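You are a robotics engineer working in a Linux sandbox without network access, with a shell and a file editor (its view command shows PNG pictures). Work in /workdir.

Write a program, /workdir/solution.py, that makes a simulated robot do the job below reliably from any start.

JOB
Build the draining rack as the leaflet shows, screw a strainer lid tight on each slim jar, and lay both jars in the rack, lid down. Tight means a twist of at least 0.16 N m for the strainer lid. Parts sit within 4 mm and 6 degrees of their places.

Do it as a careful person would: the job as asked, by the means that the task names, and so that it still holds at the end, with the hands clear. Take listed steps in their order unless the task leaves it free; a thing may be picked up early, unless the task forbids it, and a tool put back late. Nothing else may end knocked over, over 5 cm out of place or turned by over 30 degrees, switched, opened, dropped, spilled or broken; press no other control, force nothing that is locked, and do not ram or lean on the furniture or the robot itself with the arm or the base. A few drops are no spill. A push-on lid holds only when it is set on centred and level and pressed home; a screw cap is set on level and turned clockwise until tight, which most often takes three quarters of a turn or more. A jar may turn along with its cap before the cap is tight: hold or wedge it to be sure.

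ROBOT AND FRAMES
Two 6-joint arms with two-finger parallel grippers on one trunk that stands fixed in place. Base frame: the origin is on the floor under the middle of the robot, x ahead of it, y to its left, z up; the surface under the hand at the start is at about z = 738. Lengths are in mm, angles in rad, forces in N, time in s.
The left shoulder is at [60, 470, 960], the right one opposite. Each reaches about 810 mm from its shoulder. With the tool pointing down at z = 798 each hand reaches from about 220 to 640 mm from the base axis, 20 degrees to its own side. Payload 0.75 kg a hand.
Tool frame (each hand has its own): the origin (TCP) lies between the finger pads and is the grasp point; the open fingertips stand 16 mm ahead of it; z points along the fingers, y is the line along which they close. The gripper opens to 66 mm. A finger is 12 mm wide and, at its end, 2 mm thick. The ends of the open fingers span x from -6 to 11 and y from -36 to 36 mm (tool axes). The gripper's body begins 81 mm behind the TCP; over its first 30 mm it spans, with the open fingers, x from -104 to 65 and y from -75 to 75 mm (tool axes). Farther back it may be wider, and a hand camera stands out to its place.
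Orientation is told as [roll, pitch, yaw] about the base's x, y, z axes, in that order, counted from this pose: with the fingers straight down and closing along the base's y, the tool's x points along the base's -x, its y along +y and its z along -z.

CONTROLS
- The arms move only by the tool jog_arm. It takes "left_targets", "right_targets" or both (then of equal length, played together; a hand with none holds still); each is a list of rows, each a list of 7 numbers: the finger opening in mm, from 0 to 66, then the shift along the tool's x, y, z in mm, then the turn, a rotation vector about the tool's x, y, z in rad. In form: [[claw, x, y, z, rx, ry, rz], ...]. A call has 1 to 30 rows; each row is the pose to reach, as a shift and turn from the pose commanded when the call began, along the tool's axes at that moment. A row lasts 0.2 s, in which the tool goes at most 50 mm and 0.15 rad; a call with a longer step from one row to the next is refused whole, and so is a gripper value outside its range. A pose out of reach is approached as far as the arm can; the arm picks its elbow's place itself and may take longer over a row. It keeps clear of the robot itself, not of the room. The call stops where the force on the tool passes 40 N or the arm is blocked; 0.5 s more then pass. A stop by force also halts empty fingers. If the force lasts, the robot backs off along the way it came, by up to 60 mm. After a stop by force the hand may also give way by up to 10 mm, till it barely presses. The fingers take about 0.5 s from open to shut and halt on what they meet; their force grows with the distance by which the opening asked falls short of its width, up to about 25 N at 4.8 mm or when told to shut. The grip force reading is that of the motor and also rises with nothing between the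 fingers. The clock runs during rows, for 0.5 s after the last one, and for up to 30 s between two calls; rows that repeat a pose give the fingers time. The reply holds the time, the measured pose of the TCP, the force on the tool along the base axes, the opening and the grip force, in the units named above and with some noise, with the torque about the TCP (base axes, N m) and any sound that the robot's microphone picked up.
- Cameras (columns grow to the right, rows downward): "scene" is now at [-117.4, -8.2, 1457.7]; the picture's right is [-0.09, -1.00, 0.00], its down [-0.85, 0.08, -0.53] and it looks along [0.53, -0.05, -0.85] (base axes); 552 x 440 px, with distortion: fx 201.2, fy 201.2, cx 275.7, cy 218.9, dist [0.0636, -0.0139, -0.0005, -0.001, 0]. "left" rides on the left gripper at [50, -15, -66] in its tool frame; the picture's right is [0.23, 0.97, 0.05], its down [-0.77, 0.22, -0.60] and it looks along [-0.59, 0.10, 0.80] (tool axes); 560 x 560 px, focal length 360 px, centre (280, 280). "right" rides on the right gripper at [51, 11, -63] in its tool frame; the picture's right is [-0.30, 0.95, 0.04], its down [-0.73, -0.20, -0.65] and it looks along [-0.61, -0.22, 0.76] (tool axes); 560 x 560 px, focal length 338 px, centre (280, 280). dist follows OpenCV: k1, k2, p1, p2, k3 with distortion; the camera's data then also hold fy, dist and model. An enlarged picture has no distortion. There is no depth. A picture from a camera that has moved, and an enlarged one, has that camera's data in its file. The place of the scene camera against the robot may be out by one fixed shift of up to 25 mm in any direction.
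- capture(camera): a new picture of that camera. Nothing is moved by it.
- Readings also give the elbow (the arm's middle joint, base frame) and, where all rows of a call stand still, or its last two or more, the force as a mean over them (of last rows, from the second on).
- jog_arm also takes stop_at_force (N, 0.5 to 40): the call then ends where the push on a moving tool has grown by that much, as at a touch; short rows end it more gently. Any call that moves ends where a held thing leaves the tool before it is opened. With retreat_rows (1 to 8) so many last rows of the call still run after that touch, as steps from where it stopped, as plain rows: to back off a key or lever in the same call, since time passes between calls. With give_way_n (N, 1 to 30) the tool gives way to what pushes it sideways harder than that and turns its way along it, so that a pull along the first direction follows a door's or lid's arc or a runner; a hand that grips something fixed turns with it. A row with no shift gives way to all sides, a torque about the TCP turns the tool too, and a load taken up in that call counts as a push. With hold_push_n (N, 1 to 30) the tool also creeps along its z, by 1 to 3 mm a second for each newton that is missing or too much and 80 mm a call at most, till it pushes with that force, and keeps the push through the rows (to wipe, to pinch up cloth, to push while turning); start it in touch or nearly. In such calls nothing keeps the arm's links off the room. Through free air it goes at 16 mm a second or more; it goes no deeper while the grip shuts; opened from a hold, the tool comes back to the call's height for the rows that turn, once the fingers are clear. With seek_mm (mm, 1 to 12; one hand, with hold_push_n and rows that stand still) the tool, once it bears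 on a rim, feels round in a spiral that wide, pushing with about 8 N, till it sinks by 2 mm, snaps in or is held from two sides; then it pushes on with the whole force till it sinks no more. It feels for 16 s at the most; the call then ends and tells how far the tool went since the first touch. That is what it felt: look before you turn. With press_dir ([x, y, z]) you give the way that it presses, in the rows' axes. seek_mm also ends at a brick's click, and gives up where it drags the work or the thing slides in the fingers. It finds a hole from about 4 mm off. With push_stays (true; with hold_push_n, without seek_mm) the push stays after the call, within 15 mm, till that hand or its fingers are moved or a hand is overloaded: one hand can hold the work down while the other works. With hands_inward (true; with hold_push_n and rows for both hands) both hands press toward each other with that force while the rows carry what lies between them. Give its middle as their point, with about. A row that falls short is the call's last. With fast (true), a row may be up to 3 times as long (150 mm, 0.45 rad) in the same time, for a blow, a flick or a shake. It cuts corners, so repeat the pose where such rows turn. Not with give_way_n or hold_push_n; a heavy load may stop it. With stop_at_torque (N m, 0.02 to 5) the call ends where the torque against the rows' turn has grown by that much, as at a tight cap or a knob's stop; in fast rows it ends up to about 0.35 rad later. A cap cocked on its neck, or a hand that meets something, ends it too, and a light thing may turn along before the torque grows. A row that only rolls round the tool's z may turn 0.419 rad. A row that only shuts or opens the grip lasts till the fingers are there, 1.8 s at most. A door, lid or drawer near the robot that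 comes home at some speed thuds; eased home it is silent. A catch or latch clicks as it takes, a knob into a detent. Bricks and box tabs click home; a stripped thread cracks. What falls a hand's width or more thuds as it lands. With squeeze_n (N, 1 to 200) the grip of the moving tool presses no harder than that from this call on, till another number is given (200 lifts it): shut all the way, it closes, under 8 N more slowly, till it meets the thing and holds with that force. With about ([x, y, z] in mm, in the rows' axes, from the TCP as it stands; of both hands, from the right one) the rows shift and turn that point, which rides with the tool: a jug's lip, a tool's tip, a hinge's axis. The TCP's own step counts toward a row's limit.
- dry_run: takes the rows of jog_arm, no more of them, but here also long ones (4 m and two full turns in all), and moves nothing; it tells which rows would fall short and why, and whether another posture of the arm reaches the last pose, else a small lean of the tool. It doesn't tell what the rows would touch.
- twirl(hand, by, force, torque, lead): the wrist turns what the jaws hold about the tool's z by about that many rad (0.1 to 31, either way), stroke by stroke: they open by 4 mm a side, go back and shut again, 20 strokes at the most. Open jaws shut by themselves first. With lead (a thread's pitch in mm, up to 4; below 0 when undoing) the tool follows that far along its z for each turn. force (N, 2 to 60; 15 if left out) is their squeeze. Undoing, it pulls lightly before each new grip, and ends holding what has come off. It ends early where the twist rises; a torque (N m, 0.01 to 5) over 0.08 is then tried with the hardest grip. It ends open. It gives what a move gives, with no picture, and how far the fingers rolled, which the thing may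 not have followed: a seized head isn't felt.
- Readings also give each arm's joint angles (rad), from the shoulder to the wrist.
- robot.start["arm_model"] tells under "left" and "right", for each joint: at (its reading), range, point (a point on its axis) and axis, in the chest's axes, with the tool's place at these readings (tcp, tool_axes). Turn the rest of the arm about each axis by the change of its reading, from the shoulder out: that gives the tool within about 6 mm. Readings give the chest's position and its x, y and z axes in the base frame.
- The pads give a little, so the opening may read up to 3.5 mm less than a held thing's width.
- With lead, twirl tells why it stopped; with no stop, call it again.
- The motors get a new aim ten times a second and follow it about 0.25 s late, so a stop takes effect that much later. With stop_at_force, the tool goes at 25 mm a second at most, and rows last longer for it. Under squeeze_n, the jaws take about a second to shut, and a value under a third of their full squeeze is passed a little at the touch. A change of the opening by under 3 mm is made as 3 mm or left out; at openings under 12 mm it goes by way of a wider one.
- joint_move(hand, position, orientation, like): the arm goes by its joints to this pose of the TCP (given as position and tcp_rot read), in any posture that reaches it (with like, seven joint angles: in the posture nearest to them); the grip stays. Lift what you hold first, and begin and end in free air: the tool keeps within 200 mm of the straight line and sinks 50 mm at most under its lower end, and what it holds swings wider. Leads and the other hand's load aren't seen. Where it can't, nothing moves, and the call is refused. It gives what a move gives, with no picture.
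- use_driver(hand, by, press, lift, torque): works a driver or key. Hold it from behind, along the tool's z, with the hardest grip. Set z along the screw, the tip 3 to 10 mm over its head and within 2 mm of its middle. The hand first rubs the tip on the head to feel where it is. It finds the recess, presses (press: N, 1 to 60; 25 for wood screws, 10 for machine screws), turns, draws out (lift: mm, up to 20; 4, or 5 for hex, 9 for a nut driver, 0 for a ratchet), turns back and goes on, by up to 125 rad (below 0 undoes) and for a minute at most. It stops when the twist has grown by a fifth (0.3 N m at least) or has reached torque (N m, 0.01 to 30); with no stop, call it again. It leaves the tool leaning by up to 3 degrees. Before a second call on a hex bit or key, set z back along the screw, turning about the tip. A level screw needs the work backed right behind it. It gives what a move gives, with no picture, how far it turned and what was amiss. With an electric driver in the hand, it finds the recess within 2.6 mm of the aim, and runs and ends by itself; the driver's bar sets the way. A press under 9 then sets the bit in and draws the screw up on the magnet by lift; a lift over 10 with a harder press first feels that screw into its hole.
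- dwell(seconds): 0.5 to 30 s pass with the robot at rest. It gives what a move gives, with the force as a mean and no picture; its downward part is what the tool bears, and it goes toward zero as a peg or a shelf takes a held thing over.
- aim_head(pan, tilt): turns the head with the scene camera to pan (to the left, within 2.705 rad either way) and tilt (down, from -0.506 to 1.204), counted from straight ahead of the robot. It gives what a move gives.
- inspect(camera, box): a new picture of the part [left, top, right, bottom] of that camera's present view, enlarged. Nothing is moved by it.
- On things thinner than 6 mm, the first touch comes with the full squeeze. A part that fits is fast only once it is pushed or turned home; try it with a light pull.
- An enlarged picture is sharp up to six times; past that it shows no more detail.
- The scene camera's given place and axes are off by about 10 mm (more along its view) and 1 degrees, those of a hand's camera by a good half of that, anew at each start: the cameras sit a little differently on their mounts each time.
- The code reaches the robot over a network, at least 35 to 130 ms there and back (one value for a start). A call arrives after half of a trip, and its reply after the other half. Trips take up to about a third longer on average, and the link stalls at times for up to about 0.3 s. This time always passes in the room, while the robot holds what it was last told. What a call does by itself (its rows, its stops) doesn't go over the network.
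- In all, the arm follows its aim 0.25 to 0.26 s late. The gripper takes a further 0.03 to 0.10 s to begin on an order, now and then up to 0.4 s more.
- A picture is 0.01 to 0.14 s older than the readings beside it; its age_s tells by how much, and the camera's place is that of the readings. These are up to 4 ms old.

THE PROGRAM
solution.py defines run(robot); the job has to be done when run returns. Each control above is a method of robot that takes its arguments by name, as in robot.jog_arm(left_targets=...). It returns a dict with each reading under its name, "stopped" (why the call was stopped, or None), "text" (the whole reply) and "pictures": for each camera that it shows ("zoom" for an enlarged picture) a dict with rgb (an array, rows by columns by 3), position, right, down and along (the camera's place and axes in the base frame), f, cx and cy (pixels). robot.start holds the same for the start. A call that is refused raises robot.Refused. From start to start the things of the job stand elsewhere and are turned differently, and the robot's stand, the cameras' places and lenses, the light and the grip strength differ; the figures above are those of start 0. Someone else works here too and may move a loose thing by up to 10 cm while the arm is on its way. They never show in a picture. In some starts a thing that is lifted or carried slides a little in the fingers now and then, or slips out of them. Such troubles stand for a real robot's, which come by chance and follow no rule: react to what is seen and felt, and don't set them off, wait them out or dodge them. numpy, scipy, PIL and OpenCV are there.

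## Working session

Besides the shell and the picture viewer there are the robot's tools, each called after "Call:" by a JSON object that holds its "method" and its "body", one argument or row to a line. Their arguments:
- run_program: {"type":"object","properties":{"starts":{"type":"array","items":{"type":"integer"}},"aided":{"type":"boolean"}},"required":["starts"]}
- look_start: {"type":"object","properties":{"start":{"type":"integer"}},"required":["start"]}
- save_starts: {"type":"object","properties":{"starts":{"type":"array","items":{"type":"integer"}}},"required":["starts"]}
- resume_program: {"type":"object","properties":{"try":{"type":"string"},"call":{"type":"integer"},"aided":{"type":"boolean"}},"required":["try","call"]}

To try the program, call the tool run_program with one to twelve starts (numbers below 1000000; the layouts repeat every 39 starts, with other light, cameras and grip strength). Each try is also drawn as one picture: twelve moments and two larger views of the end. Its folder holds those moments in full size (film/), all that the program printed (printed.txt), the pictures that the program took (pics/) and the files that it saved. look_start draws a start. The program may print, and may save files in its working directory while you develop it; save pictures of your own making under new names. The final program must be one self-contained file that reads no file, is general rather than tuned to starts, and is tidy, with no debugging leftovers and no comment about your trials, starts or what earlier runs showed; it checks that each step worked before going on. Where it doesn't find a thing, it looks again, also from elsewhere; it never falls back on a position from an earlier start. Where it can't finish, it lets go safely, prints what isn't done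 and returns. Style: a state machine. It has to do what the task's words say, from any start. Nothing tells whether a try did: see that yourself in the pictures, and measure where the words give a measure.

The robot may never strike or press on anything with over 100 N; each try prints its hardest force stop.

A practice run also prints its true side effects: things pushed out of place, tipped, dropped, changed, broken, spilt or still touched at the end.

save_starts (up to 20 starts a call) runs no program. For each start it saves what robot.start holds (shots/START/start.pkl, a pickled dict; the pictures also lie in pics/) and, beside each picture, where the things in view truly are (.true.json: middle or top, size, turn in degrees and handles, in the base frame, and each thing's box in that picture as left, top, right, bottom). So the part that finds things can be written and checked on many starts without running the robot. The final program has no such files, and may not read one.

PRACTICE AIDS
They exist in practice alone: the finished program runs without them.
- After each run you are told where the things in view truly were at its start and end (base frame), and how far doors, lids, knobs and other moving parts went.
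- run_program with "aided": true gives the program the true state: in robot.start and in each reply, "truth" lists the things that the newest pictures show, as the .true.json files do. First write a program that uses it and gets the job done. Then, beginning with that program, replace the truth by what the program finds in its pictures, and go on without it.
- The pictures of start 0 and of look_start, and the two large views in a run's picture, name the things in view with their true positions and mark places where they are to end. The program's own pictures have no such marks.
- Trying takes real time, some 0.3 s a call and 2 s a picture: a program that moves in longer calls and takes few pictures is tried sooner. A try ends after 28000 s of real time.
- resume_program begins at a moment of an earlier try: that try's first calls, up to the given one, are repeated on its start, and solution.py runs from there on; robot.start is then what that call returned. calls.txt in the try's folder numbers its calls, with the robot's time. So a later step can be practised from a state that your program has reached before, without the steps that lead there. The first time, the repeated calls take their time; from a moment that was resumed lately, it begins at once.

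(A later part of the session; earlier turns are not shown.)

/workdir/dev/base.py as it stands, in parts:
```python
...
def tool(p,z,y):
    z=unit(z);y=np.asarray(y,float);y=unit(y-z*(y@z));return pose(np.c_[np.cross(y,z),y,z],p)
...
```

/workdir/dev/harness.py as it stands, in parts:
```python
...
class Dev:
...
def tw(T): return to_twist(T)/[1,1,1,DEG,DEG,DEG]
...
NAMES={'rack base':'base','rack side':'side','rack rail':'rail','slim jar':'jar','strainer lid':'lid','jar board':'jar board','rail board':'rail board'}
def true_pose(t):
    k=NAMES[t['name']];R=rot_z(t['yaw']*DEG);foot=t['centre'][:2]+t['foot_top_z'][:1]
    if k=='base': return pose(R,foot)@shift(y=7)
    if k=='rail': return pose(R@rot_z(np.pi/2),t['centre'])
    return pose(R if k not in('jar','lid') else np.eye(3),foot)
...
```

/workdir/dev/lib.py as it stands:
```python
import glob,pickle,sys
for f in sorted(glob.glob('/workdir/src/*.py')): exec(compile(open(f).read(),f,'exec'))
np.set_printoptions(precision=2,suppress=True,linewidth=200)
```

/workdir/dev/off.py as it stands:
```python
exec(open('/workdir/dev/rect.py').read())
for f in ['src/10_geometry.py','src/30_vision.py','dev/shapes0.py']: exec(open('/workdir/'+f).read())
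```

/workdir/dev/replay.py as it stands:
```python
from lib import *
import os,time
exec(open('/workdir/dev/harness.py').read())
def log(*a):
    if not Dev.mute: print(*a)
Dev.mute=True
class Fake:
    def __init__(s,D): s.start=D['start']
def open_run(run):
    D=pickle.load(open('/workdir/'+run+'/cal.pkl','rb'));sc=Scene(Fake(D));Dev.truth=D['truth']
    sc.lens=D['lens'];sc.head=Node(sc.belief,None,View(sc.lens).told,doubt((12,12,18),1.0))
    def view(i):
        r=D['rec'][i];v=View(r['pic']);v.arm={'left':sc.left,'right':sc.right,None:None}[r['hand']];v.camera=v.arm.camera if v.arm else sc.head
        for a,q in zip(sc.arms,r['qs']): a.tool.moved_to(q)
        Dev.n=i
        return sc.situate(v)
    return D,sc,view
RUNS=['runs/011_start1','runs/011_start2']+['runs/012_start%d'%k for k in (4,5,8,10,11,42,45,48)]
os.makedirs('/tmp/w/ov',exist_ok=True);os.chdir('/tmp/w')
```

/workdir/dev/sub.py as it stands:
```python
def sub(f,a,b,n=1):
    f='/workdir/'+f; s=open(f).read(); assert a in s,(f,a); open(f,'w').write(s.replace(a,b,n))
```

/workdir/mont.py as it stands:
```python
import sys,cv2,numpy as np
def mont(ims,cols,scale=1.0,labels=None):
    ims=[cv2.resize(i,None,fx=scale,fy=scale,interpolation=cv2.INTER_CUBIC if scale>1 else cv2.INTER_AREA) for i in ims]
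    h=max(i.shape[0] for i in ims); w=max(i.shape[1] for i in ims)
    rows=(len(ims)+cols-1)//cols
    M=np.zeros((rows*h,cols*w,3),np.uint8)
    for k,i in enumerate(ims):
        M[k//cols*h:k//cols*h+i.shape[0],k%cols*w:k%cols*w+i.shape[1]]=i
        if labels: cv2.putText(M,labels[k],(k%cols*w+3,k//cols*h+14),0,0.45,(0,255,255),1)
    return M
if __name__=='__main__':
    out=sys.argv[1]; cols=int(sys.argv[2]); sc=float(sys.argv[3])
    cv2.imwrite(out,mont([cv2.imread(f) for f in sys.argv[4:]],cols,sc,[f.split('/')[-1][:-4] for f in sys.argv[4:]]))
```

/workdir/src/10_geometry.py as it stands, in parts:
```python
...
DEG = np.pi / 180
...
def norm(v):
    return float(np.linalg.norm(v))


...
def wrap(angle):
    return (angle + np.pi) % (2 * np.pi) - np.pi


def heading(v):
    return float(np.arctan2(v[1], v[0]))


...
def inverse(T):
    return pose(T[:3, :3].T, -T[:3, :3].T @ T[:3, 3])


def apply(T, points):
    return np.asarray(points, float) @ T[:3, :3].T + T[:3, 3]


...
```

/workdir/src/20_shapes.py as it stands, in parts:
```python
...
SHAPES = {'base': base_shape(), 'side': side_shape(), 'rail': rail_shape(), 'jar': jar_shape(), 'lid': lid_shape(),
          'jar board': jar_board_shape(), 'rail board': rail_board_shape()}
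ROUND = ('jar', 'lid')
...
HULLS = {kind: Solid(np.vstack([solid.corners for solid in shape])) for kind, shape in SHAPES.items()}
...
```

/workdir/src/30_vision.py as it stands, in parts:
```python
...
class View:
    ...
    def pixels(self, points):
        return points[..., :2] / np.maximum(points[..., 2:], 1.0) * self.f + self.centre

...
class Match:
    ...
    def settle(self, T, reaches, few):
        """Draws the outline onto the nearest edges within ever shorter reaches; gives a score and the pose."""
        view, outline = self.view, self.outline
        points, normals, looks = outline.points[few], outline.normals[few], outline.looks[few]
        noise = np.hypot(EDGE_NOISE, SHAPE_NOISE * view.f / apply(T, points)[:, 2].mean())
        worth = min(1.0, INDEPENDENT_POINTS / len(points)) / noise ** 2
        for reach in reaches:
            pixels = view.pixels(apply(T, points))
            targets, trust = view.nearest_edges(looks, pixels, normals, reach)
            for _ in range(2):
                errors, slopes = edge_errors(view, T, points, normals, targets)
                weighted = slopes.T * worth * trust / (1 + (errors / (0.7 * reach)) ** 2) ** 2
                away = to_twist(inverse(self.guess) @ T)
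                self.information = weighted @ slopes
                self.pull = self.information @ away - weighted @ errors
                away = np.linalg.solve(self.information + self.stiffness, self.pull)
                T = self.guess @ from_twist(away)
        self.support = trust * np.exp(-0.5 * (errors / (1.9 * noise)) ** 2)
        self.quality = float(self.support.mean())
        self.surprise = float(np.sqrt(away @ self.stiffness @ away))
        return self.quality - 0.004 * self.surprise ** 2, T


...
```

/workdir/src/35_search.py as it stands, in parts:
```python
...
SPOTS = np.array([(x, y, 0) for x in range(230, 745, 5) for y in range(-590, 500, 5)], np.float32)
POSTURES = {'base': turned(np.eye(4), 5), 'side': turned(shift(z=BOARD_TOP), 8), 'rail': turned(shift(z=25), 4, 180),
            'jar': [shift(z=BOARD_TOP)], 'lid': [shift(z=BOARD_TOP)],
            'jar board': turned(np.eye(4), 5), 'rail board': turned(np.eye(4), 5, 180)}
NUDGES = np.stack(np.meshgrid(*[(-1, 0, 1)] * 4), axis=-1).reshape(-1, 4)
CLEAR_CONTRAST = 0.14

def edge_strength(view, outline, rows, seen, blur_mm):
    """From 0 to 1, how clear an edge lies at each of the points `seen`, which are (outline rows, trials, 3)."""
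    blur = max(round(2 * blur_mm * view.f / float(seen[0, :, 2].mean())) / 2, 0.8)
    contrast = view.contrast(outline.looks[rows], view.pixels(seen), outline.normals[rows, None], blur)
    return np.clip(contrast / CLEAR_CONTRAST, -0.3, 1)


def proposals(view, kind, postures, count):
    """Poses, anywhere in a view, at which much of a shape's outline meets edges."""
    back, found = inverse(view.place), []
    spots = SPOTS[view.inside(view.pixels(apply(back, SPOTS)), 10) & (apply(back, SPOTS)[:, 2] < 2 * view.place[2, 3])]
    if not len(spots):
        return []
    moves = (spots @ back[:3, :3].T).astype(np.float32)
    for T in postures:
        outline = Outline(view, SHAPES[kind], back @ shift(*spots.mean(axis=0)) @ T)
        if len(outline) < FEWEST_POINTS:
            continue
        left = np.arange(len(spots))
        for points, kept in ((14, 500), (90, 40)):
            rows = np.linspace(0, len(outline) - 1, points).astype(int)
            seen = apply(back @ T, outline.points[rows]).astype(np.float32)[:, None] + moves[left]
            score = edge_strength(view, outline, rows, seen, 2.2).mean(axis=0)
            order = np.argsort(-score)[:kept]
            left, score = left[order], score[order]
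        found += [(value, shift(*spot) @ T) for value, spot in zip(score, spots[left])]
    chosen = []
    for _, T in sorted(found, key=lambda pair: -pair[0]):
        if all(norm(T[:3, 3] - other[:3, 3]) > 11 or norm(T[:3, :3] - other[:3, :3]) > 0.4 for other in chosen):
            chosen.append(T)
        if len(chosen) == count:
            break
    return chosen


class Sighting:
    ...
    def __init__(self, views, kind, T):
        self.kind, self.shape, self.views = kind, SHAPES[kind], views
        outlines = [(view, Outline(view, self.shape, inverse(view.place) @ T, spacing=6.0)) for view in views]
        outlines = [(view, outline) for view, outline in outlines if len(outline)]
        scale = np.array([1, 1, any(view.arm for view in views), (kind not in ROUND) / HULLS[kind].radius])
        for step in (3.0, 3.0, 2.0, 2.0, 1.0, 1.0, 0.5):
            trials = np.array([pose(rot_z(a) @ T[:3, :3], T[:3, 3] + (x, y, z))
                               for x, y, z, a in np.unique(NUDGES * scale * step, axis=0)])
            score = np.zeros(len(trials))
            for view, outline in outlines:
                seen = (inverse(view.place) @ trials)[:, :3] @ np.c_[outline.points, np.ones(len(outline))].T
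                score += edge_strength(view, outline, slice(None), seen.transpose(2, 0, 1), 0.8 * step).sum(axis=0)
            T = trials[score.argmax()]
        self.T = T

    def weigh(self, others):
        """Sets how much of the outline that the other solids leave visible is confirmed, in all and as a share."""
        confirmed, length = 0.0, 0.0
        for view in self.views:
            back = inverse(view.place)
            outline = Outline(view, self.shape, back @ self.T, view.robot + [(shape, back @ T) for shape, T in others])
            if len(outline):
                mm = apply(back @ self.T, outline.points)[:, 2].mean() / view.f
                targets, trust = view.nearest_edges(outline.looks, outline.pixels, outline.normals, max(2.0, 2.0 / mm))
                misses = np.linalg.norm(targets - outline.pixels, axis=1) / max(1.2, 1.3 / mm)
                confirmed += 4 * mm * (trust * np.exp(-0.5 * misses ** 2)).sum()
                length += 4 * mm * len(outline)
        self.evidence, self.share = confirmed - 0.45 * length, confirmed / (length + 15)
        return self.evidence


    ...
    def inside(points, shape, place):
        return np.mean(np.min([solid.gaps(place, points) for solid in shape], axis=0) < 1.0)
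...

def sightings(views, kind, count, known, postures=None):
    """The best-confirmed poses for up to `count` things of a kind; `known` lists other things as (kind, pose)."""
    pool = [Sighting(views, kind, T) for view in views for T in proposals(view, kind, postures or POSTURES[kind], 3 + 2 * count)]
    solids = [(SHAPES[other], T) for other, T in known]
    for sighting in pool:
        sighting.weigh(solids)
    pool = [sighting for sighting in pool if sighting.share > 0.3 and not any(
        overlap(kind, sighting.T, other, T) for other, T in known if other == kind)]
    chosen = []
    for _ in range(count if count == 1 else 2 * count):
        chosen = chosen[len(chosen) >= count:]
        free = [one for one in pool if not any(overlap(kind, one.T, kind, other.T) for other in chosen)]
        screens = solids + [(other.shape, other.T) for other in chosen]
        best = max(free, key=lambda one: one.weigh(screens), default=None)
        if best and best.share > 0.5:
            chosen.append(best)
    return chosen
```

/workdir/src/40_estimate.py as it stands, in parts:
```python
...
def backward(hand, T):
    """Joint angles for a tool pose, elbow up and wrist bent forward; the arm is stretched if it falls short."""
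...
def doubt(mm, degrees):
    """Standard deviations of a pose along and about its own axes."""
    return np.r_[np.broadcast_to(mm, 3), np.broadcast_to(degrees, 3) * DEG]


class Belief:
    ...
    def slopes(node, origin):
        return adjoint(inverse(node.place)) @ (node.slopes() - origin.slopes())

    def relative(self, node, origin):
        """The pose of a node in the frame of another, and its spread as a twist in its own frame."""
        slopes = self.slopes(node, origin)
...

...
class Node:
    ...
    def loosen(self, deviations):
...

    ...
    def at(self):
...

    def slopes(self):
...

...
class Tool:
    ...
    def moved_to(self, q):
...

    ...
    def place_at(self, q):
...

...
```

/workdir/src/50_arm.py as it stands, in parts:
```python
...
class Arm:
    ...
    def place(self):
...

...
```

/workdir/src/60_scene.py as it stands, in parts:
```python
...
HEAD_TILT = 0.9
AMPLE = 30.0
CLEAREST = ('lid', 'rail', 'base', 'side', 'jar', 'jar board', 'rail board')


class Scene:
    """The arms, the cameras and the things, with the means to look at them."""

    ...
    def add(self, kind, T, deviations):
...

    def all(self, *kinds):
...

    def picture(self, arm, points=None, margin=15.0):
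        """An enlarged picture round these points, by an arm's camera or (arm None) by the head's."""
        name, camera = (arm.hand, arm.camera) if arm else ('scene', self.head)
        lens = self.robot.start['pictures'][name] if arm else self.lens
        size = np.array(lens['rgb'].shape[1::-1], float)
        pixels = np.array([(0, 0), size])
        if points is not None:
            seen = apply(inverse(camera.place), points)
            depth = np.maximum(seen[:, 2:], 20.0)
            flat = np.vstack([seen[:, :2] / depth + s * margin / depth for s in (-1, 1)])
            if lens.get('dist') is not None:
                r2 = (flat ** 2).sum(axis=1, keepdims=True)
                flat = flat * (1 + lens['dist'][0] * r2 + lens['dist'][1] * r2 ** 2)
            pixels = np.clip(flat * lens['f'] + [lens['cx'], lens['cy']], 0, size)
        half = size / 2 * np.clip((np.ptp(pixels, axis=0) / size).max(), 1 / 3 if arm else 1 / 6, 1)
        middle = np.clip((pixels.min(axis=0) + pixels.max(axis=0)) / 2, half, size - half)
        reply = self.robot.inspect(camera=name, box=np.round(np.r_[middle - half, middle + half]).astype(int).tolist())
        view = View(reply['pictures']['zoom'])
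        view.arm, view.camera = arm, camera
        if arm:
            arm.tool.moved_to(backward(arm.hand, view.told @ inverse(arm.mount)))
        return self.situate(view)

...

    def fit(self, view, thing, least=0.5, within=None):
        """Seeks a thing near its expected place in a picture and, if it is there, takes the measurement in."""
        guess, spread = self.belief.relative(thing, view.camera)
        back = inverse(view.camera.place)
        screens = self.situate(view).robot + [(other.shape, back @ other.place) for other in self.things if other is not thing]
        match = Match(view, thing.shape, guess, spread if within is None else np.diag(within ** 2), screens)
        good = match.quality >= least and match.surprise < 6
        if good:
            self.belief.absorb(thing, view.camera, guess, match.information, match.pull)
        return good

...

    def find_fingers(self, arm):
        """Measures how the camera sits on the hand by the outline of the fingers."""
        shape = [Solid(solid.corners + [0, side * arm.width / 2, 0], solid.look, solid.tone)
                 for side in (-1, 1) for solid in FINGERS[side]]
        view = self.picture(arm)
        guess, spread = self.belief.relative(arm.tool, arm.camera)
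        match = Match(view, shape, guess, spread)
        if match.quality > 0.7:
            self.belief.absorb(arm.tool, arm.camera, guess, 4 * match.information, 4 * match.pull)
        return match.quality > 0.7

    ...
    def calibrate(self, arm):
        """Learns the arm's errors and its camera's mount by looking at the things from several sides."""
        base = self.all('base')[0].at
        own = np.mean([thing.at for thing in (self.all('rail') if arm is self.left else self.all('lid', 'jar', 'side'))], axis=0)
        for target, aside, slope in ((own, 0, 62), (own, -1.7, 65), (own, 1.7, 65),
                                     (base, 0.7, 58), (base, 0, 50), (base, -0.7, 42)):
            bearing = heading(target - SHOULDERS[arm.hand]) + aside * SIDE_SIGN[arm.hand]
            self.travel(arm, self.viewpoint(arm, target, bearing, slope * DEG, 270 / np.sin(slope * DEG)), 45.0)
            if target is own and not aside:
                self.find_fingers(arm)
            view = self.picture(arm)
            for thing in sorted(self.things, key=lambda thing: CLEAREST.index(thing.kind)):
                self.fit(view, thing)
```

View /workdir/pics/a.png

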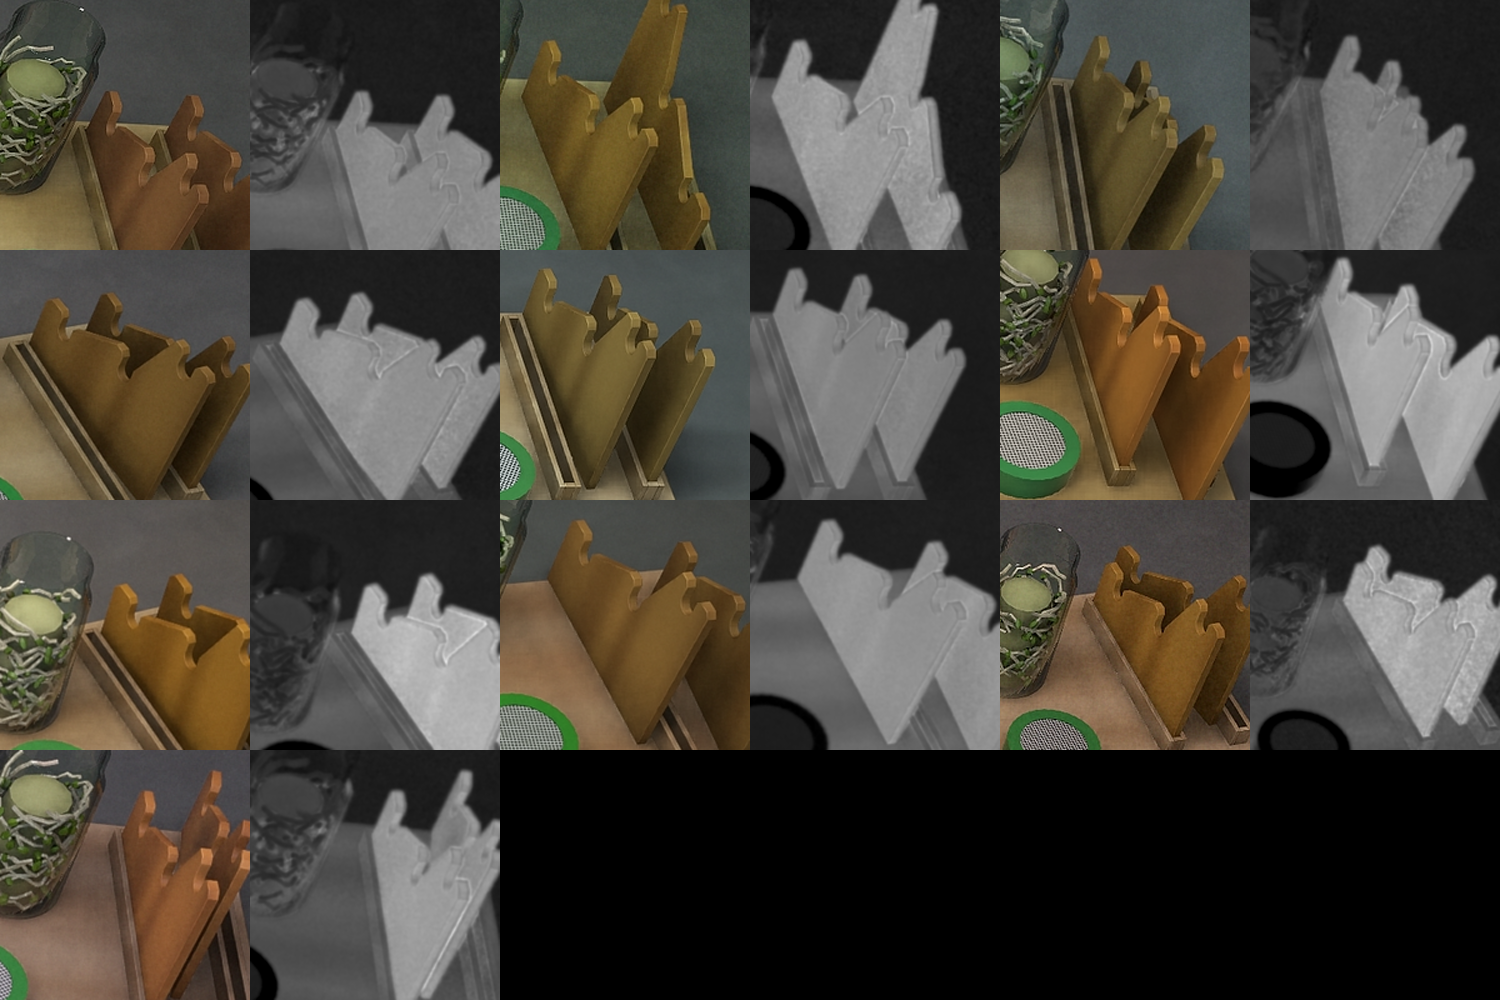

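```bash
cd /workdir && python - <<'EOF'
import sys; sys.path.insert(0,'dev')
from sub import sub
sub('src/60_scene.py','''    def find_fingers(self, arm):''','''    def overview(self):
        """The head camera's pictures of the whole work place."""
        z = self.table.at[2]
        return [self.picture(None, np.array([(250, y - 200, z), (250, y + 200, z), (720, y, z + 110)]), 0)
                for y in (-40, -370, 290)]

    def discover(self, kind, views):
        """Seeks the things of a kind that are not yet known; tells whether all are known now."""
        missing = COUNTS[kind] - len(self.all(kind))
        known = [(thing.kind, inverse(self.table.place) @ thing.place) for thing in self.things]
        spots = SPOTS
        if 'board' in kind:
            carried = np.mean([thing.at for thing in self.all(kind.split()[0])], axis=0)
            spots = SPOTS[np.linalg.norm(SPOTS[:, :2] - carried[:2], axis=1) < 140]
        found = [self.add(kind, sighting.T, RESTING[kind]) for sighting in sightings(views, kind, missing, known, spots)]
        head_views = [view for view in views if not view.arm]
        for thing, seen in [(thing, inverse(self.head.place) @ thing.place) for thing in found]:
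            if len(head_views) == len(views):
                view = min(views, key=lambda view: norm(view.pixels(seen[:3, 3]) - view.size / 2))
                thing.loosen(doubt((40, 40, 0), 0))
                self.fit(view, thing, 0.4, (seen, np.diag(doubt((3, 3, 3), (0.5, 0.5, 2 * (kind not in ROUND))) ** 2)))
        for view in head_views:
            view.place = inverse(self.table.place) @ self.head.place
        return len(found) == missing

    def find_fingers(self, arm):''')
sub('src/60_scene.py','''least=0.5, within=None):''','''least=0.5, sighted=None):''')
sub('src/60_scene.py','''        guess, spread = self.belief.relative(thing, view.camera)
        back''','''        guess, spread = sighted or self.belief.relative(thing, view.camera)
        back''')
sub('src/60_scene.py','spread if within is None else np.diag(within ** 2), screens','spread, screens')
sub('src/60_scene.py','AMPLE = 30.0\n','''AMPLE = 30.0
COUNTS = {'lid': 2, 'jar': 2, 'rail': 3, 'base': 1, 'side': 2, 'rail board': 1, 'jar board': 1}
RESTING = {'lid': doubt((2, 2, 4), (0.7, 0.7, 0)), 'jar': doubt((2, 2, 4), (0.2, 0.2, 0)), 'rail': doubt((2, 2, 5), (0, 2, 3)),
           'base': doubt((2, 2, 0.2), (0.1, 0.1, 3)), 'side': doubt((2, 2, 2), (0.3, 1, 1.5)),
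           'rail board': doubt((3, 3, 0.5), (0.1, 0.1, 3)), 'jar board': doubt((3, 3, 0.5), (0.1, 0.1, 3))}
''')
sub('src/60_scene.py','''            view = self.picture(arm)
            for thing in sorted(self.things, key=lambda thing: CLEAREST.index(thing.kind)):
                self.fit(view, thing)
''','''            views.append(self.picture(arm))
            for thing in sorted(self.things, key=lambda thing: CLEAREST.index(thing.kind)):
                self.fit(views[-1], thing)
        for view in views:
            view.place = inverse(self.table.place) @ arm.tool.place_at(view.q) @ arm.camera.T
        return views
''')
sub('src/60_scene.py','''        base = self.all('base')[0].at
''','''        base, views = self.all('base')[0].at, []
''')
sub('src/60_scene.py','''            arm.tool.moved_to(backward(arm.hand, view.told @ inverse(arm.mount)))''','''            view.q = backward(arm.hand, view.told @ inverse(arm.mount))
            arm.tool.moved_to(view.q)''')
sub('src/35_search.py','def proposals(view, kind, postures, count):','def proposals(view, kind, spots, postures, count):')
sub('src/35_search.py','spots = SPOTS[view.inside(view.pixels(apply(back, SPOTS)), 10) & (apply(back, SPOTS)[:, 2]','spots = spots[view.inside(view.pixels(apply(back, spots)), 10) & (apply(back, spots)[:, 2]')
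sub('src/35_search.py','known, postures=None):','known, spots):')
sub('src/35_search.py','proposals(view, kind, postures or POSTURES[kind], 3','proposals(view, kind, spots, POSTURES[kind], 3')
sub('dev/replay.py','        Dev.n=i\n','        Dev.n=i;v.q=v.arm and v.arm.tool.q\n')
EOF
cat > dev/t_det.py <<'EOF'
from replay import *
Q={}
_M=Match
class Match(_M):
    def __init__(s,view,shape,*a):
        _M.__init__(s,view,shape,*a);kind=([k for k in SHAPES if SHAPES[k][0] is shape[0]]+['f'])[0]
        if s.quality: Q.setdefault((view.arm.hand[0] if view.arm else 's')+kind,[]).append('%d%s'%(s.quality*100,'!%.0f'%s.surprise if s.surprise>3.5 else ''))
import lib;lib.Match=Match
Dev.quiet=len(sys.argv)<4
for run in RUNS[int(sys.argv[1]):int(sys.argv[2])]:
    D,sc,view=open_run(run);vs=[view(i) for i in range(3)];Q.clear()
    it=iter(range(4,99));sc.picture=lambda *a:view(next(it));sc.travel=lambda *a:None
    t0=time.time()
    ok=[sc.discover(kind,vs) for kind in ('lid','jar','rail','base')]
    for arm in sc.arms: hv=sc.calibrate(arm)
    for v in vs: v.place=inverse(sc.table.place)@sc.head.place
    ok+=[sc.discover('side',hv[:3]+vs[1:2])]+[sc.discover(k,vs) for k in ('rail board','jar board')]
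    print(run,all(ok) or ok,'%.0fs'%(time.time()-t0),'table %.1f'%(sc.table.at[2]-[t for t in Dev.truth if t['name']=='rack base'][0]['foot_top_z'][0]))
    out=[]
    for th in sc.things:
            c=apply(th.place,HULLS[th.kind].centre)
            ts=[t for t in Dev.truth if NAMES.get(t['name'])==th.kind]
            if ts:
                t=min(ts,key=lambda t:norm(c-t['centre']));e=(c-t['centre']);a=wrap(heading(th.T[:3,0])-heading(true_pose(t)[:3,0]))/DEG
                if 'rail' in th.kind: a=(a+90)%180-90
                out.append('%s(%.0f %.0f %.0f %.0f°)'%(th.kind[0],*e,a))
    print('  ',*out);print('  ',*[k+':'+','.join(v) for k,v in Q.items() if 'base' in k or any('!' in x for x in v)])
EOF
cd dev; (python t_det.py 0 5 > /tmp/a.txt 2>&1 & python t_det.py 5 10 > /tmp/b.txt 2>&1; wait); cat /tmp/a.txt /tmp/b.txt
```

```text
runs/011_start1 [True, True, True, True, False, True, True] 17s table 1.9
   l(-8 -4 2 -0°) l(-7 -2 1 0°) j(-7 -5 2 0°) j(-6 -3 2 -0°) r(-3 0 1 0°) r(-3 1 1 -1°) r(-3 2 1 -0°) b(-4 0 1 -0°) s(-8 -4 1 -0°) r(-4 1 -1 -0°) j(-9 -2 2 180°)
   slid:74!5,72!6 sbase:84 lrail:69,51,42,56,64,67,66!5,61,59,49!5,63!4,69,65,51,55,66,68,64 lbase:61,71,85,62 rjar:69,74,73!4,81,76,71,83,64,43 rbase:50,63,80,61
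runs/011_start2 True 15s table -0.3
   l(-5 -7 -0 -0°) l(-4 -7 -1 0°) j(-3 -6 0 0°) j(-4 -8 0 -0°) r(-1 -2 -1 -0°) r(-0 -2 -1 -0°) r(-0 -2 -1 -0°) b(-2 -4 -1 -1°) s(-8 -8 1 -0°) s(-7 -8 1 -1°) r(-1 -3 -3 -0°) j(-4 -7 -0 179°)
   sbase:93 lbase:57!4,66,82,77,71 ljar:78!4,79!4,79,79,77,79 rbase:58,84,74,81
runs/012_start4 True 14s table -9.5
   l(8 -3 -9 -0°) l(8 -4 -8 -0°) j(8 -3 -8 -0°) j(8 -4 -7 0°) r(-1 -2 -0 -1°) r(-2 -2 -0 -1°) r(-1 -1 -1 -0°) b(7 -1 -11 -1°) s(4 -4 -6 -1°) s(6 -4 -5 0°) r(6 1 -11 -0°) j(9 -4 -9 180°)
   sbase:96 lrail:69,59,63,69,68,64,28!4,24,26,60,64,65,65,51!4,55 lbase:58!6,77,88!5,28!5,82 llid:93!5,87,96,95,96!4 ljar:74!6,75!4,80,72,24 rjar:71,75!4,88!5,76,77,73,85,74 rrail:56!7,27,47!5,40,24,36!4,37,26!4,36 rbase:61,76,74,73
runs/012_start5 [True, True, True, True, False, True, True] 13s table -0.2
   l(3 0 -1 0°) l(3 -1 -1 0°) j(4 0 -1 -0°) j(5 -1 -1 -0°) r(4 5 -1 -0°) r(4 5 -1 1°) r(3 5 -1 1°) b(4 3 -1 -0°) r(3 5 -3 0°) j(3 0 -0 0°)
   sbase:94 lbase:76,67,79!4,87,73 ljar:69!4,70!4,77,56,67 rjar:75,76,85,68,78,76,78!4,80,96,77,76 rrail:79,70,67,76,76,75,64,66!4 rbase:61,79,79,83
runs/012_start8 [True, True, True, True, False, True, True] 13s table 1.3
   l(3 -1 1 -0°) l(3 -2 1 0°) j(3 -1 1 0°) j(4 -1 1 -0°) r(2 4 -0 0°) r(2 4 -1 0°) r(2 3 -1 1°) b(2 2 0 0°) s(4 -2 0 -1°) j(3 -3 1 180°)
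   sbase:94 lbase:91!5,74,78,77!4,77 ljar:78!4,76,84,75,83,84 rbase:66,69,81,77,83 rjar:70,76,89!4,71,75,74,84,82,74
runs/012_start10 True 18s table 1.0
   l(6 -1 -0 0°) l(6 -3 0 0°) j(7 -1 0 -0°) j(7 -2 0 -0°) r(5 4 -0 0°) r(5 4 0 0°) r(5 4 -0 0°) b(5 2 -0 0°) s(6 -2 1 0°) s(6 -0 2 1°) r(3 3 -1 -0°) j(4 -1 2 180°)
   sbase:91 lrail:69,65,62,67,72!4,62,78,73,75,68,68,68,73,64,63 lbase:72!6,66,84!4,77,66 ljar:67!4,66,77,62,74 rbase:81,62,76,81,73 rjar:70,78,86!4,69,72,82,98,74 rrail:80!4,74,83,75,71,76,74,64,68,66
Traceback (most recent call last):
  File "/workdir/dev/t_det.py", line 15, in <module>
    for arm in sc.arms: hv=sc.calibrate(arm)
                           ~~~~~~~~~~~~^^^^^
  File "/workdir/src/60_scene.py", line 174, in calibrate
    base, views = self.all('base')[0].at, []
                  ~~~~~~~~~~~~~~~~^^^
IndexError: list index out of range
```

```bash
cd /workdir && python - <<'EOF'
import sys; sys.path.insert(0,'dev')
from sub import sub
sub('src/30_vision.py','''                weighted = slopes.T * worth * trust / (1 + (errors / (0.7 * reach)) ** 2) ** 2
''','''                weights = worth * trust / (1 + (errors / (0.7 * reach)) ** 2) ** 2
                swelling = (groups * weights) @ slopes / (groups @ weights + 1 / (0.8 * noise) ** 2)[:, None]
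                weighted = (slopes - groups.T @ swelling).T * weights
''')
sub('src/30_vision.py','''        for reach in reaches:
            pixels = view''','''        groups = looks == np.unique(looks)[:, None]  # all edges of one look may seem a little swollen or shrunk
        for reach in reaches:
            pixels = view''')
EOF
cd dev; (python t_det.py 0 5 > /tmp/a.txt 2>&1 & python t_det.py 1 2 v > /tmp/b.txt 2>&1; wait); cat /tmp/a.txt; cd ..;python mont.py pics/a.png 3 1.0 /tmp/w/ov/00{04,07,08,09,13,15}.jpg
```

```text
runs/011_start1 [True, True, True, True, False, True, True] 17s table 4.7
   l(-8 -3 4 -0°) l(-6 -1 4 0°) j(-7 -4 4 0°) j(-6 -2 5 -0°) r(-2 -0 4 -0°) r(-2 1 4 -0°) r(-2 1 5 -1°) b(-3 0 4 -0°) s(-7 -5 4 0°) r(-2 0 2 -0°) j(-7 -2 5 180°)
   sbase:83 lbase:58,71,82,63 rbase:49,62,79,61
runs/011_start2 True 15s table 0.6
   l(-5 -7 -0 0°) l(-4 -6 -0 0°) j(-3 -6 1 0°) j(-4 -8 1 0°) r(-0 -2 1 0°) r(-1 -1 1 -0°) r(-1 -2 1 0°) b(-2 -3 -0 -1°) s(-8 -8 1 -0°) s(-7 -8 1 -1°) r(1 -1 -2 -0°) j(-4 -7 1 179°)
   sbase:93 lrail:66,68,67,73,82!4,69,78,78,81,70,57,69,74,67,69 lbase:56,64,81,76,71!4 rrail:75!4,71,79,76,73,75,75,69,75,67 rbase:60,83!4,74,81
runs/012_start4 True 14s table -10.1
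   l(8 -1 -10 -0°) l(8 -2 -10 0°) j(8 -1 -9 -0°) j(9 -2 -9 -0°) r(-3 1 2 -0°) r(-3 1 2 -0°) r(-3 2 2 -0°) b(21 5 -11 179°) s(4 -3 -7 -1°) s(6 -2 -7 -0°) r(-19 -32 -13 90°) j(8 -0 -10 180°)
   sbase:91 lrail:58,67,61,70,69!4,63,30,29,80!6,38,36,31,58,57!4,57 lbase:60!5,71!4,83!5,78,72 llid:90!4,83,96,96,84,88 rrail:27,24!4,20,23,41,36!4,36,28!6,25 rbase:59,72,70,68
runs/012_start5 True 14s table -0.8
   l(3 1 -2 -0°) l(4 0 -2 -0°) j(5 1 -2 -0°) j(6 -1 -2 0°) r(4 6 -1 -0°) r(4 6 -1 1°) r(4 6 -1 1°) b(4 4 -2 -0°) s(6 -3 -4 -0°) s(8 -3 -2 0°) r(5 6 -4 0°) j(3 1 -1 -180°)
   sbase:94 lbase:77!4,67,79,87,73 rbase:62,79,79,83
runs/012_start8 [True, True, True, True, False, True, True] 14s table -0.0
   l(3 -1 -1 0°) l(4 -2 -1 0°) j(4 -1 -0 0°) j(5 -2 -1 0°) r(2 4 -1 0°) r(2 5 -1 0°) r(3 4 -1 1°) b(2 2 -1 0°) s(4 -2 -1 -1°) j(3 -3 -0 180°)
   sbase:94 lbase:91!4,74,78,77!4,77 rbase:73,70,81,77,83
```

View /workdir/pics/a.png

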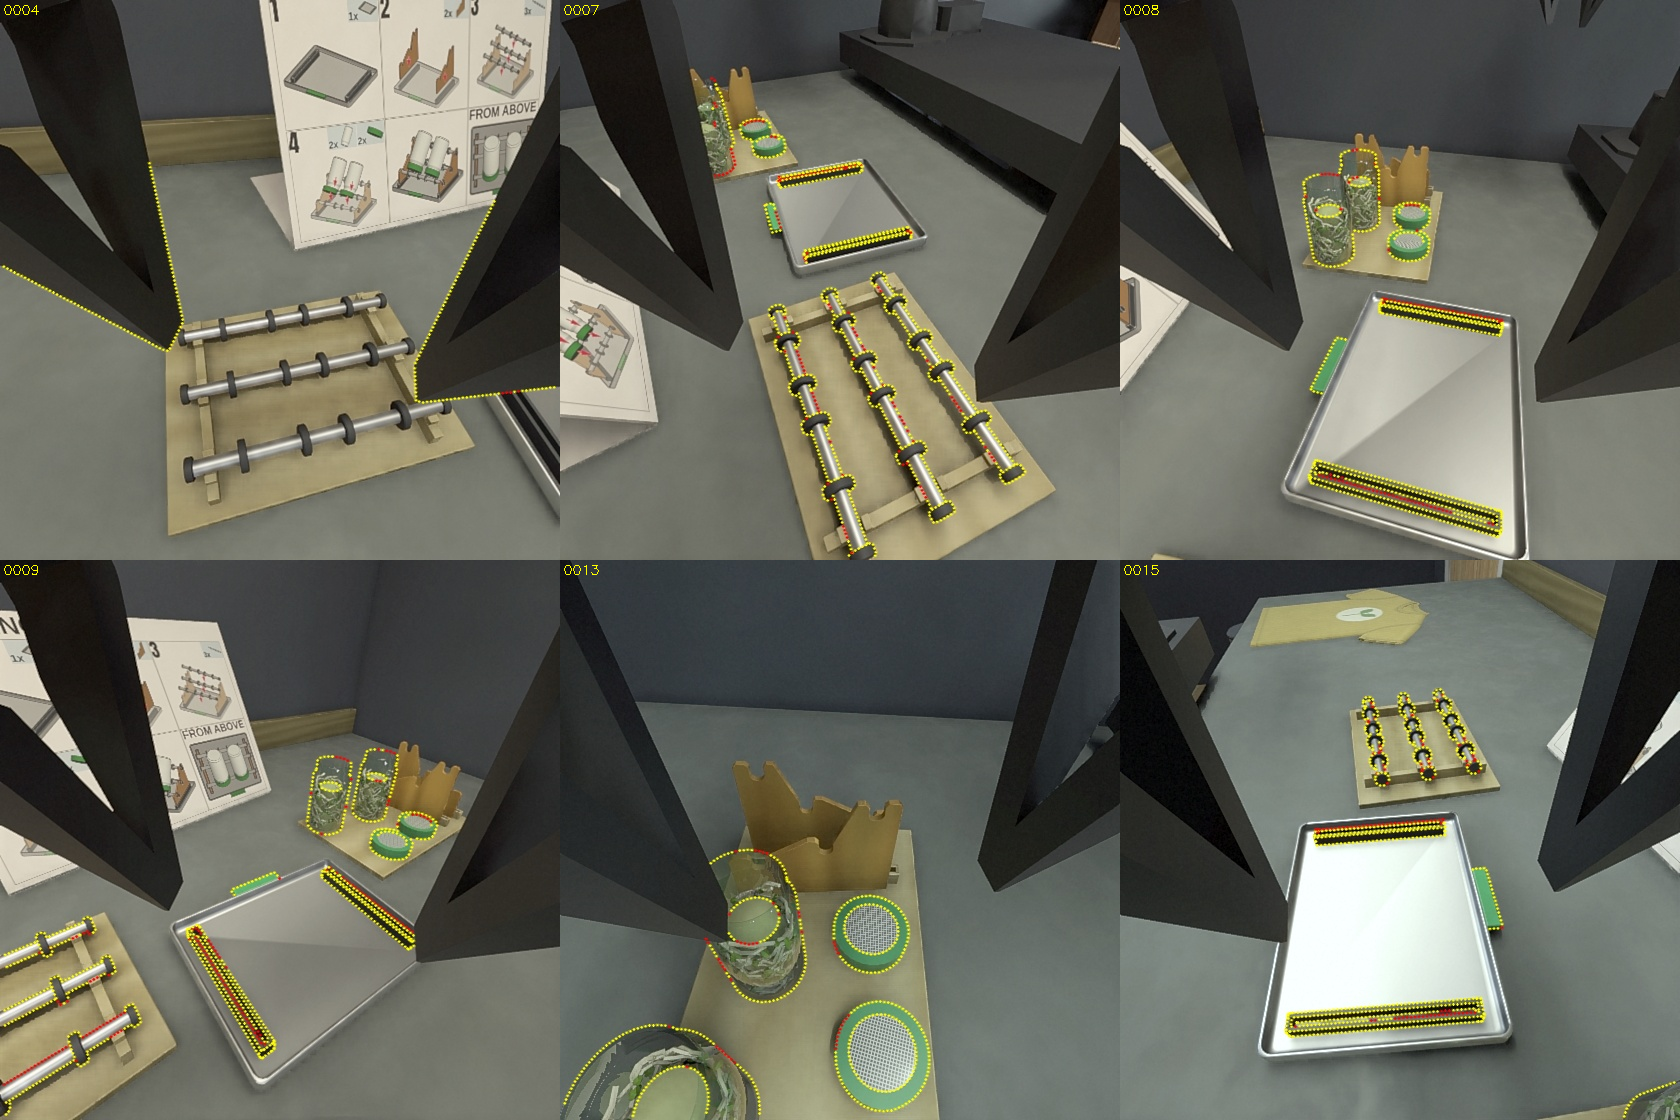

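```bash
cd /workdir && python - <<'EOF'
import sys; sys.path.insert(0,'dev')
from sub import sub
sub('src/35_search.py','''def proposals(''','''def telling(outline):
    """A weight for each point, high for the rarer looks; the sheen, which needs the right light, has none."""
    _, look, counts = np.unique(outline.looks, return_inverse=True, return_counts=True)
    weights = (outline.looks != 'sheen') / (counts[look] + 5.0) ** 0.7
    return weights * np.count_nonzero(weights) / max(weights.sum(), 1e-9)


def proposals(''')
sub('src/35_search.py','''        left = np.arange(len(spots))
''','''        left, sums = np.arange(len(spots)), np.cumsum(telling(outline))
''')
sub('src/35_search.py','rows = np.linspace(0, len(outline) - 1, points).astype(int)','rows = np.searchsorted(sums, (np.arange(points) + 0.5) / points * sums[-1])')
sub('src/35_search.py','score += edge_strength(view, outline, slice(None), seen.transpose(2, 0, 1), 0.8 * step).sum(axis=0)','score += telling(outline) @ edge_strength(view, outline, slice(None), seen.transpose(2, 0, 1), 0.8 * step)')
sub('src/35_search.py','''                confirmed += 4 * mm * (trust * np.exp(-0.5 * misses ** 2)).sum()
                length += 4 * mm * len(outline)
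''','''                lengths = 4 * mm * telling(outline)
                confirmed += lengths @ (trust * np.exp(-0.5 * misses ** 2))
                length += lengths.sum()
''')
sub('src/35_search.py','return np.clip(contrast / CLEAR_CONTRAST, -0.3, 1)','return np.tanh(np.maximum(contrast / CLEAR_CONTRAST, -0.3))')
sub('src/35_search.py','CLEAR_CONTRAST = 0.14','CLEAR_CONTRAST = 0.2')
sub('src/60_scene.py','''((own, 0, 62), (own, -1.7, 65), (own, 1.7, 65),
                                     (base, 0.7, 58), (base, 0, 50), (base, -0.7, 42)):''','''((base, -0.7, 42), (base, 0, 50), (base, 0.7, 58),
                                     (own, 1.7, 65), (own, 0, 62), (own, -1.7, 65)):''')
sub('src/60_scene.py','if target is own and not aside:','if not views:')
sub('src/60_scene.py','''                self.fit(views[-1], thing)
''','''                if norm(thing.at - arm.camera.at) < 520:
                    self.fit(views[-1], thing)
''')
sub('src/60_scene.py',"CLEAREST = ('lid', 'rail', 'base',","CLEAREST = ('base', 'lid', 'rail',")
sub('dev/t_det.py',"iter(range(4,99))","iter([4,10,9,8,7,5,6,11,17,16,15,14,12,13])")
sub('dev/t_det.py',"hv[:3]","hv[3:]")
EOF
cd dev; (python t_det.py 0 5 > /tmp/a.txt 2>&1 & python t_det.py 5 10 > /tmp/b.txt 2>&1; wait); cat /tmp/a.txt /tmp/b.txt
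```

```text
runs/011_start1 [True, True, True, True, False, True, True] 16s table 2.6
   l(-9 -4 2 -0°) l(-7 -2 1 -0°) j(-7 -5 2 -0°) j(-6 -3 2 -0°) r(-1 0 3 -0°) r(-1 2 2 -0°) r(-2 1 3 -1°) b(-3 0 2 -0°) s(-10 -7 3 1°) r(-1 1 -0 -0°) j(-8 -3 3 180°)
   sbase:83 lbase:65,87,75,69 rbase:63,82,62,57 rjar:36,82,76!4,75,70,69,73,79
runs/011_start2 True 15s table -1.3
   l(-5 -8 -2 -0°) l(-4 -7 -2 0°) j(-3 -7 -1 0°) j(-4 -9 -1 0°) r(-1 -1 -1 -0°) r(-0 -2 -0 0°) r(-1 -2 -1 -0°) b(-2 -4 -2 -1°) s(-5 -12 -2 -1°) s(-5 -11 -3 -0°) r(1 -2 -4 -0°) j(-5 -7 -1 179°)
   sbase:93!4 lbase:75,79,84,71,58 lrail:66,70,54,73,69,41!5,78!6,81!5,68,66!4,67,85,71,71 rbase:82,75,85,62 rrail:67,75,72!4,74
runs/012_start4 True 15s table 1.6
   l(5 2 1 0°) l(5 1 1 0°) j(5 3 2 0°) j(6 1 2 0°) r(-2 7 2 0°) r(-0 7 2 0°) r(-1 7 2 0°) b(2 4 1 -0°) s(6 -4 0 0°) s(8 -3 -0 0°) r(1 7 -1 0°) j(6 2 2 180°)
   sbase:96 lbase:88,86,90,81,86 lrail:61,71,59,62!4,59,63,42!4,79!6,80!6,57,64,62,71,69,64 rbase:72,73,75,62,48 rrail:70,63,75,71!4,75
runs/012_start5 [True, True, True, True, False, True, True] 16s table -1.3
   l(4 1 -2 -0°) l(4 -0 -2 -0°) j(5 1 -2 -0°) j(6 -1 -2 0°) r(5 6 -1 -0°) r(5 6 -1 1°) r(4 6 -1 1°) b(5 3 -2 -0°) r(6 6 -4 0°) j(3 -0 -1 180°)
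   sbase:94 lbase:77,88,80,70,80 lrail:71,77,70,79,77!5,75!4,79!4,58,62,53,63,74,77 ljar:74,78!4 rbase:84,79,79,63
runs/012_start8 [True, True, True, True, False, True, True] 17s table 0.6
   l(3 -2 -1 0°) l(4 -3 -1 -0°) j(4 -1 0 0°) j(5 -2 0 -0°) r(2 4 0 0°) r(2 5 1 1°) r(2 4 1 1°) b(2 2 -1 0°) s(4 -6 -0 -1°) j(3 -1 1 -1°)
   sbase:94 lbase:78,79,85,78,92 lrail:71,69,61,67,64,67,65,77!5,71,77,57,59,63,71,67,65 rbase:86,79,84,71,73
runs/012_start10 True 17s table 1.9
   l(7 -1 1 0°) l(7 -3 1 0°) j(8 -2 2 0°) j(8 -3 2 -0°) r(5 5 2 0°) r(5 4 2 0°) r(5 4 2 0°) b(6 2 1 1°) s(6 -6 1 -1°) s(6 -6 9 -1°) r(6 4 -1 -0°) j(6 -2 2 180°)
   sbase:92 lbase:69,79,85,69,71 lrail:70,71,60,68!4,67,69,71!6,77!5,76!4,62,67,62,73,66,61 rbase:71,82,77,81
runs/012_start11 True 18s table -2.3
   l(6 -1 -3 0°) l(6 -2 -3 0°) j(6 -0 -2 0°) j(7 -2 -3 -0°) r(3 3 -2 1°) r(4 3 -2 1°) r(4 3 -2 1°) b(6 2 -3 1°) s(8 -5 -4 1°) s(8 -6 -1 -0°) r(6 3 -5 0°)
   sbase:75 lbase:79,86,74,72 lrail:70,67,75,74,75!4,75,78,60,65,69,85,69,68 rbase:80,88,87,65 rrail:74!4
runs/012_start42 True 17s table 0.6
   l(0 -2 -1 0°) l(-1 -2 -1 0°) j(-0 -2 -0 -0°) j(0 -1 -0 0°) r(-4 3 2 1°) r(-4 2 2 1°) r(-4 3 2 1°) b(-0 0 -0 1°) s(2 -8 -5 -0°) s(4 -6 -6 1°) r(-1 4 -2 1°) j(-1 -1 1 -180°)
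   sbase:83 lbase:79!4,89,72 rbase:72,88,81,69,84
runs/012_start45 True 17s table 1.5
   l(1 -3 0 0°) l(1 -4 0 0°) j(2 -3 1 -0°) j(2 -4 1 -0°) r(1 1 1 -0°) r(0 1 1 19°) r(1 2 2 21°) b(2 -2 0 -0°) s(3 -8 -2 -0°) s(2 -10 7 -1°) r(1 1 -1 -0°) j(1 -3 2 179°)
   sbase:81 lbase:80,90,75,71 lrail:71,73,59,66,58,90!4,79,81,72!4,64,64,65,69,89,59 rbase:82,91,84,74
runs/012_start48 True 16s table 0.1
   l(-1 -6 -1 0°) l(-2 -7 -2 0°) j(-1 -7 -1 -0°) j(-0 -7 -1 -0°) r(2 -3 1 -0°) r(2 -3 1 -0°) r(1 -3 1 -0°) b(2 -6 -1 -1°) s(-2 -12 6 -1°) s(-2 -12 -1 -1°) r(3 -3 -3 -0°) j(-3 -6 1 180°)
   sbase:82 lbase:78,87,79,65,79 rbase:71,72,59,67
```

```bash
cd /workdir/dev && cat > t_cam.py <<'EOF'
from replay import *
import lib
S=[]
_M=Match
class Match(_M):
    def __init__(s,*a):
        _M.__init__(s,*a)
        if s.quality: S.append(s.surprise)
lib.Match=Match
Dev.quiet=True
for run in RUNS[int(sys.argv[1]):int(sys.argv[2])]:
    D,sc,view=open_run(run);vs=[view(i) for i in range(3)]
    it=iter([4,10,9,8,7,5,6,11,17,16,15,14,12,13]);sc.picture=lambda *a:view(next(it));sc.travel=lambda *a:None
    ok=[sc.discover(kind,vs) for kind in ('lid','jar','rail','base')]
    def ff(arm):
        Scene.find_fingers(sc,arm);arm.c0=arm.camera.T.copy();arm.camera.loosen(doubt(3,.5))
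    sc.find_fingers=ff
    for arm in sc.arms:
        S.clear();sc.calibrate(arm);print(run[-7:],arm.hand[0],tw(arm.camera.T@inverse(arm.c0)),np.sqrt(np.diag(sc.belief.relative(arm.tool,arm.camera)[1]))/[1,1,1,DEG,DEG,DEG],np.sort(S)[-3:],tw(arm.c0@inverse(arm.mount))[:3])
EOF
(python t_cam.py 0 5 > /tmp/a.txt 2>&1 & python t_cam.py 5 10 > /tmp/b.txt 2>&1; wait); cat /tmp/a.txt /tmp/b.txt
```

```text
_start1 l [-2.42 -1.21 -1.28 -0.3   0.   -0.03] [0.68 0.74 2.31 0.14 0.13 0.5 ] [2.5  3.36 3.43] [-3.63 -2.52  3.  ]
_start1 r [-1.53 -0.1  -4.92 -0.33  0.09  0.03] [0.6  0.51 2.01 0.12 0.12 0.49] [2.71 2.9  4.4 ] [ 3.45 -0.28 -6.24]
_start2 l [-2.22 -0.02 -1.22  0.12 -0.01 -0.08] [0.67 0.66 2.39 0.13 0.14 0.49] [3.69 3.94 5.25] [ 2.13 -3.36 -3.37]
_start2 r [-0.54 -0.75 -4.09 -0.12 -0.16 -0.01] [0.62 0.51 2.03 0.12 0.13 0.5 ] [2.05 2.25 3.46] [-1.77  1.99  4.19]
_start4 l [-2.17 -0.32 -1.57  0.05 -0.01 -0.24] [0.66 0.68 2.26 0.13 0.13 0.49] [3.21 3.7  5.02] [ 0.45  1.13 -6.5 ]
_start4 r [-0.74 -1.26  6.63 -0.24 -0.09  0.05] [0.62 0.52 2.06 0.12 0.13 0.5 ] [6.49 6.68 7.33] [ 2.64 -2.96 -1.13]
_start5 l [-1.48 -0.53 -1.18 -0.17 -0.04  0.03] [0.67 0.75 2.36 0.13 0.14 0.5 ] [3.7  3.76 5.37] [-7.1   0.31  7.28]
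_start5 r [-1.65 -0.67  0.77  0.03 -0.04  0.12] [0.61 0.51 2.05 0.11 0.12 0.5 ] [2.14 2.7  3.05] [ 5.37  2.63 -6.59]
_start8 l [-1.62 -0.11 -2.39  0.1  -0.17 -0.15] [0.71 0.67 2.32 0.13 0.13 0.5 ] [3.12 3.18 4.31] [ 3.24 -4.16 -7.12]
_start8 r [-0.88 -0.11 -3.77  0.11 -0.03  0.01] [0.64 0.51 2.03 0.12 0.12 0.5 ] [2.46 2.56 3.14] [ 2.63  0.76 -7.84]
start10 l [-1.69 -0.66 -0.24 -0.42  0.13 -0.06] [0.67 0.7  2.29 0.13 0.13 0.5 ] [2.99 4.05 5.62] [ 2.83 -4.64  1.52]
start10 r [-0.82 -0.28 -2.39 -0.13  0.13  0.06] [0.64 0.56 2.09 0.12 0.13 0.5 ] [2.26 2.45 2.8 ] [-2.71  5.93 -3.11]
start11 l [-1.39 -0.79 -2.82 -0.01 -0.22 -0.05] [0.67 0.63 2.29 0.12 0.13 0.5 ] [2.55 2.7  4.44] [-3.45  9.35  2.22]
start11 r [-0.54 -0.3  -3.   -0.05 -0.11  0.  ] [0.67 0.49 2.01 0.12 0.12 0.49] [2.01 2.5  3.96] [-0.33  3.06 -1.22]
start42 l [-1.93 -0.6  -1.7  -0.06 -0.09  0.1 ] [0.75 0.74 2.44 0.14 0.14 0.5 ] [2.24 2.29 3.45] [ 0.87 -5.29 -3.26]
start42 r [-2.06 -0.33 -2.16  0.06  0.03  0.06] [0.6  0.51 1.93 0.11 0.12 0.5 ] [1.68 1.95 2.44] [-1.31  2.83  0.21]
start45 l [-2.04 -0.11 -2.86 -0.1  -0.29 -0.11] [0.68 0.68 2.31 0.13 0.13 0.5 ] [3.08 3.68 3.85] [11.59 -4.66 -1.88]
start45 r [-1.57  0.29 -1.53 -0.06 -0.   -0.  ] [0.63 0.52 1.98 0.12 0.12 0.5 ] [1.87 2.16 2.55] [-1.24 -2.35  5.38]
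start48 l [-1.88 -0.69  0.99 -0.02  0.15  0.1 ] [0.69 0.7  2.28 0.13 0.13 0.51] [2.57 2.7  2.99] [11.35 -2.04 -4.09]
start48 r [-1.36 -0.2  -0.72 -0.12  0.07 -0.04] [0.61 0.55 2.02 0.12 0.12 0.5 ] [1.94 2.11 3.07] [-0.34 -0.78 -3.66]
```

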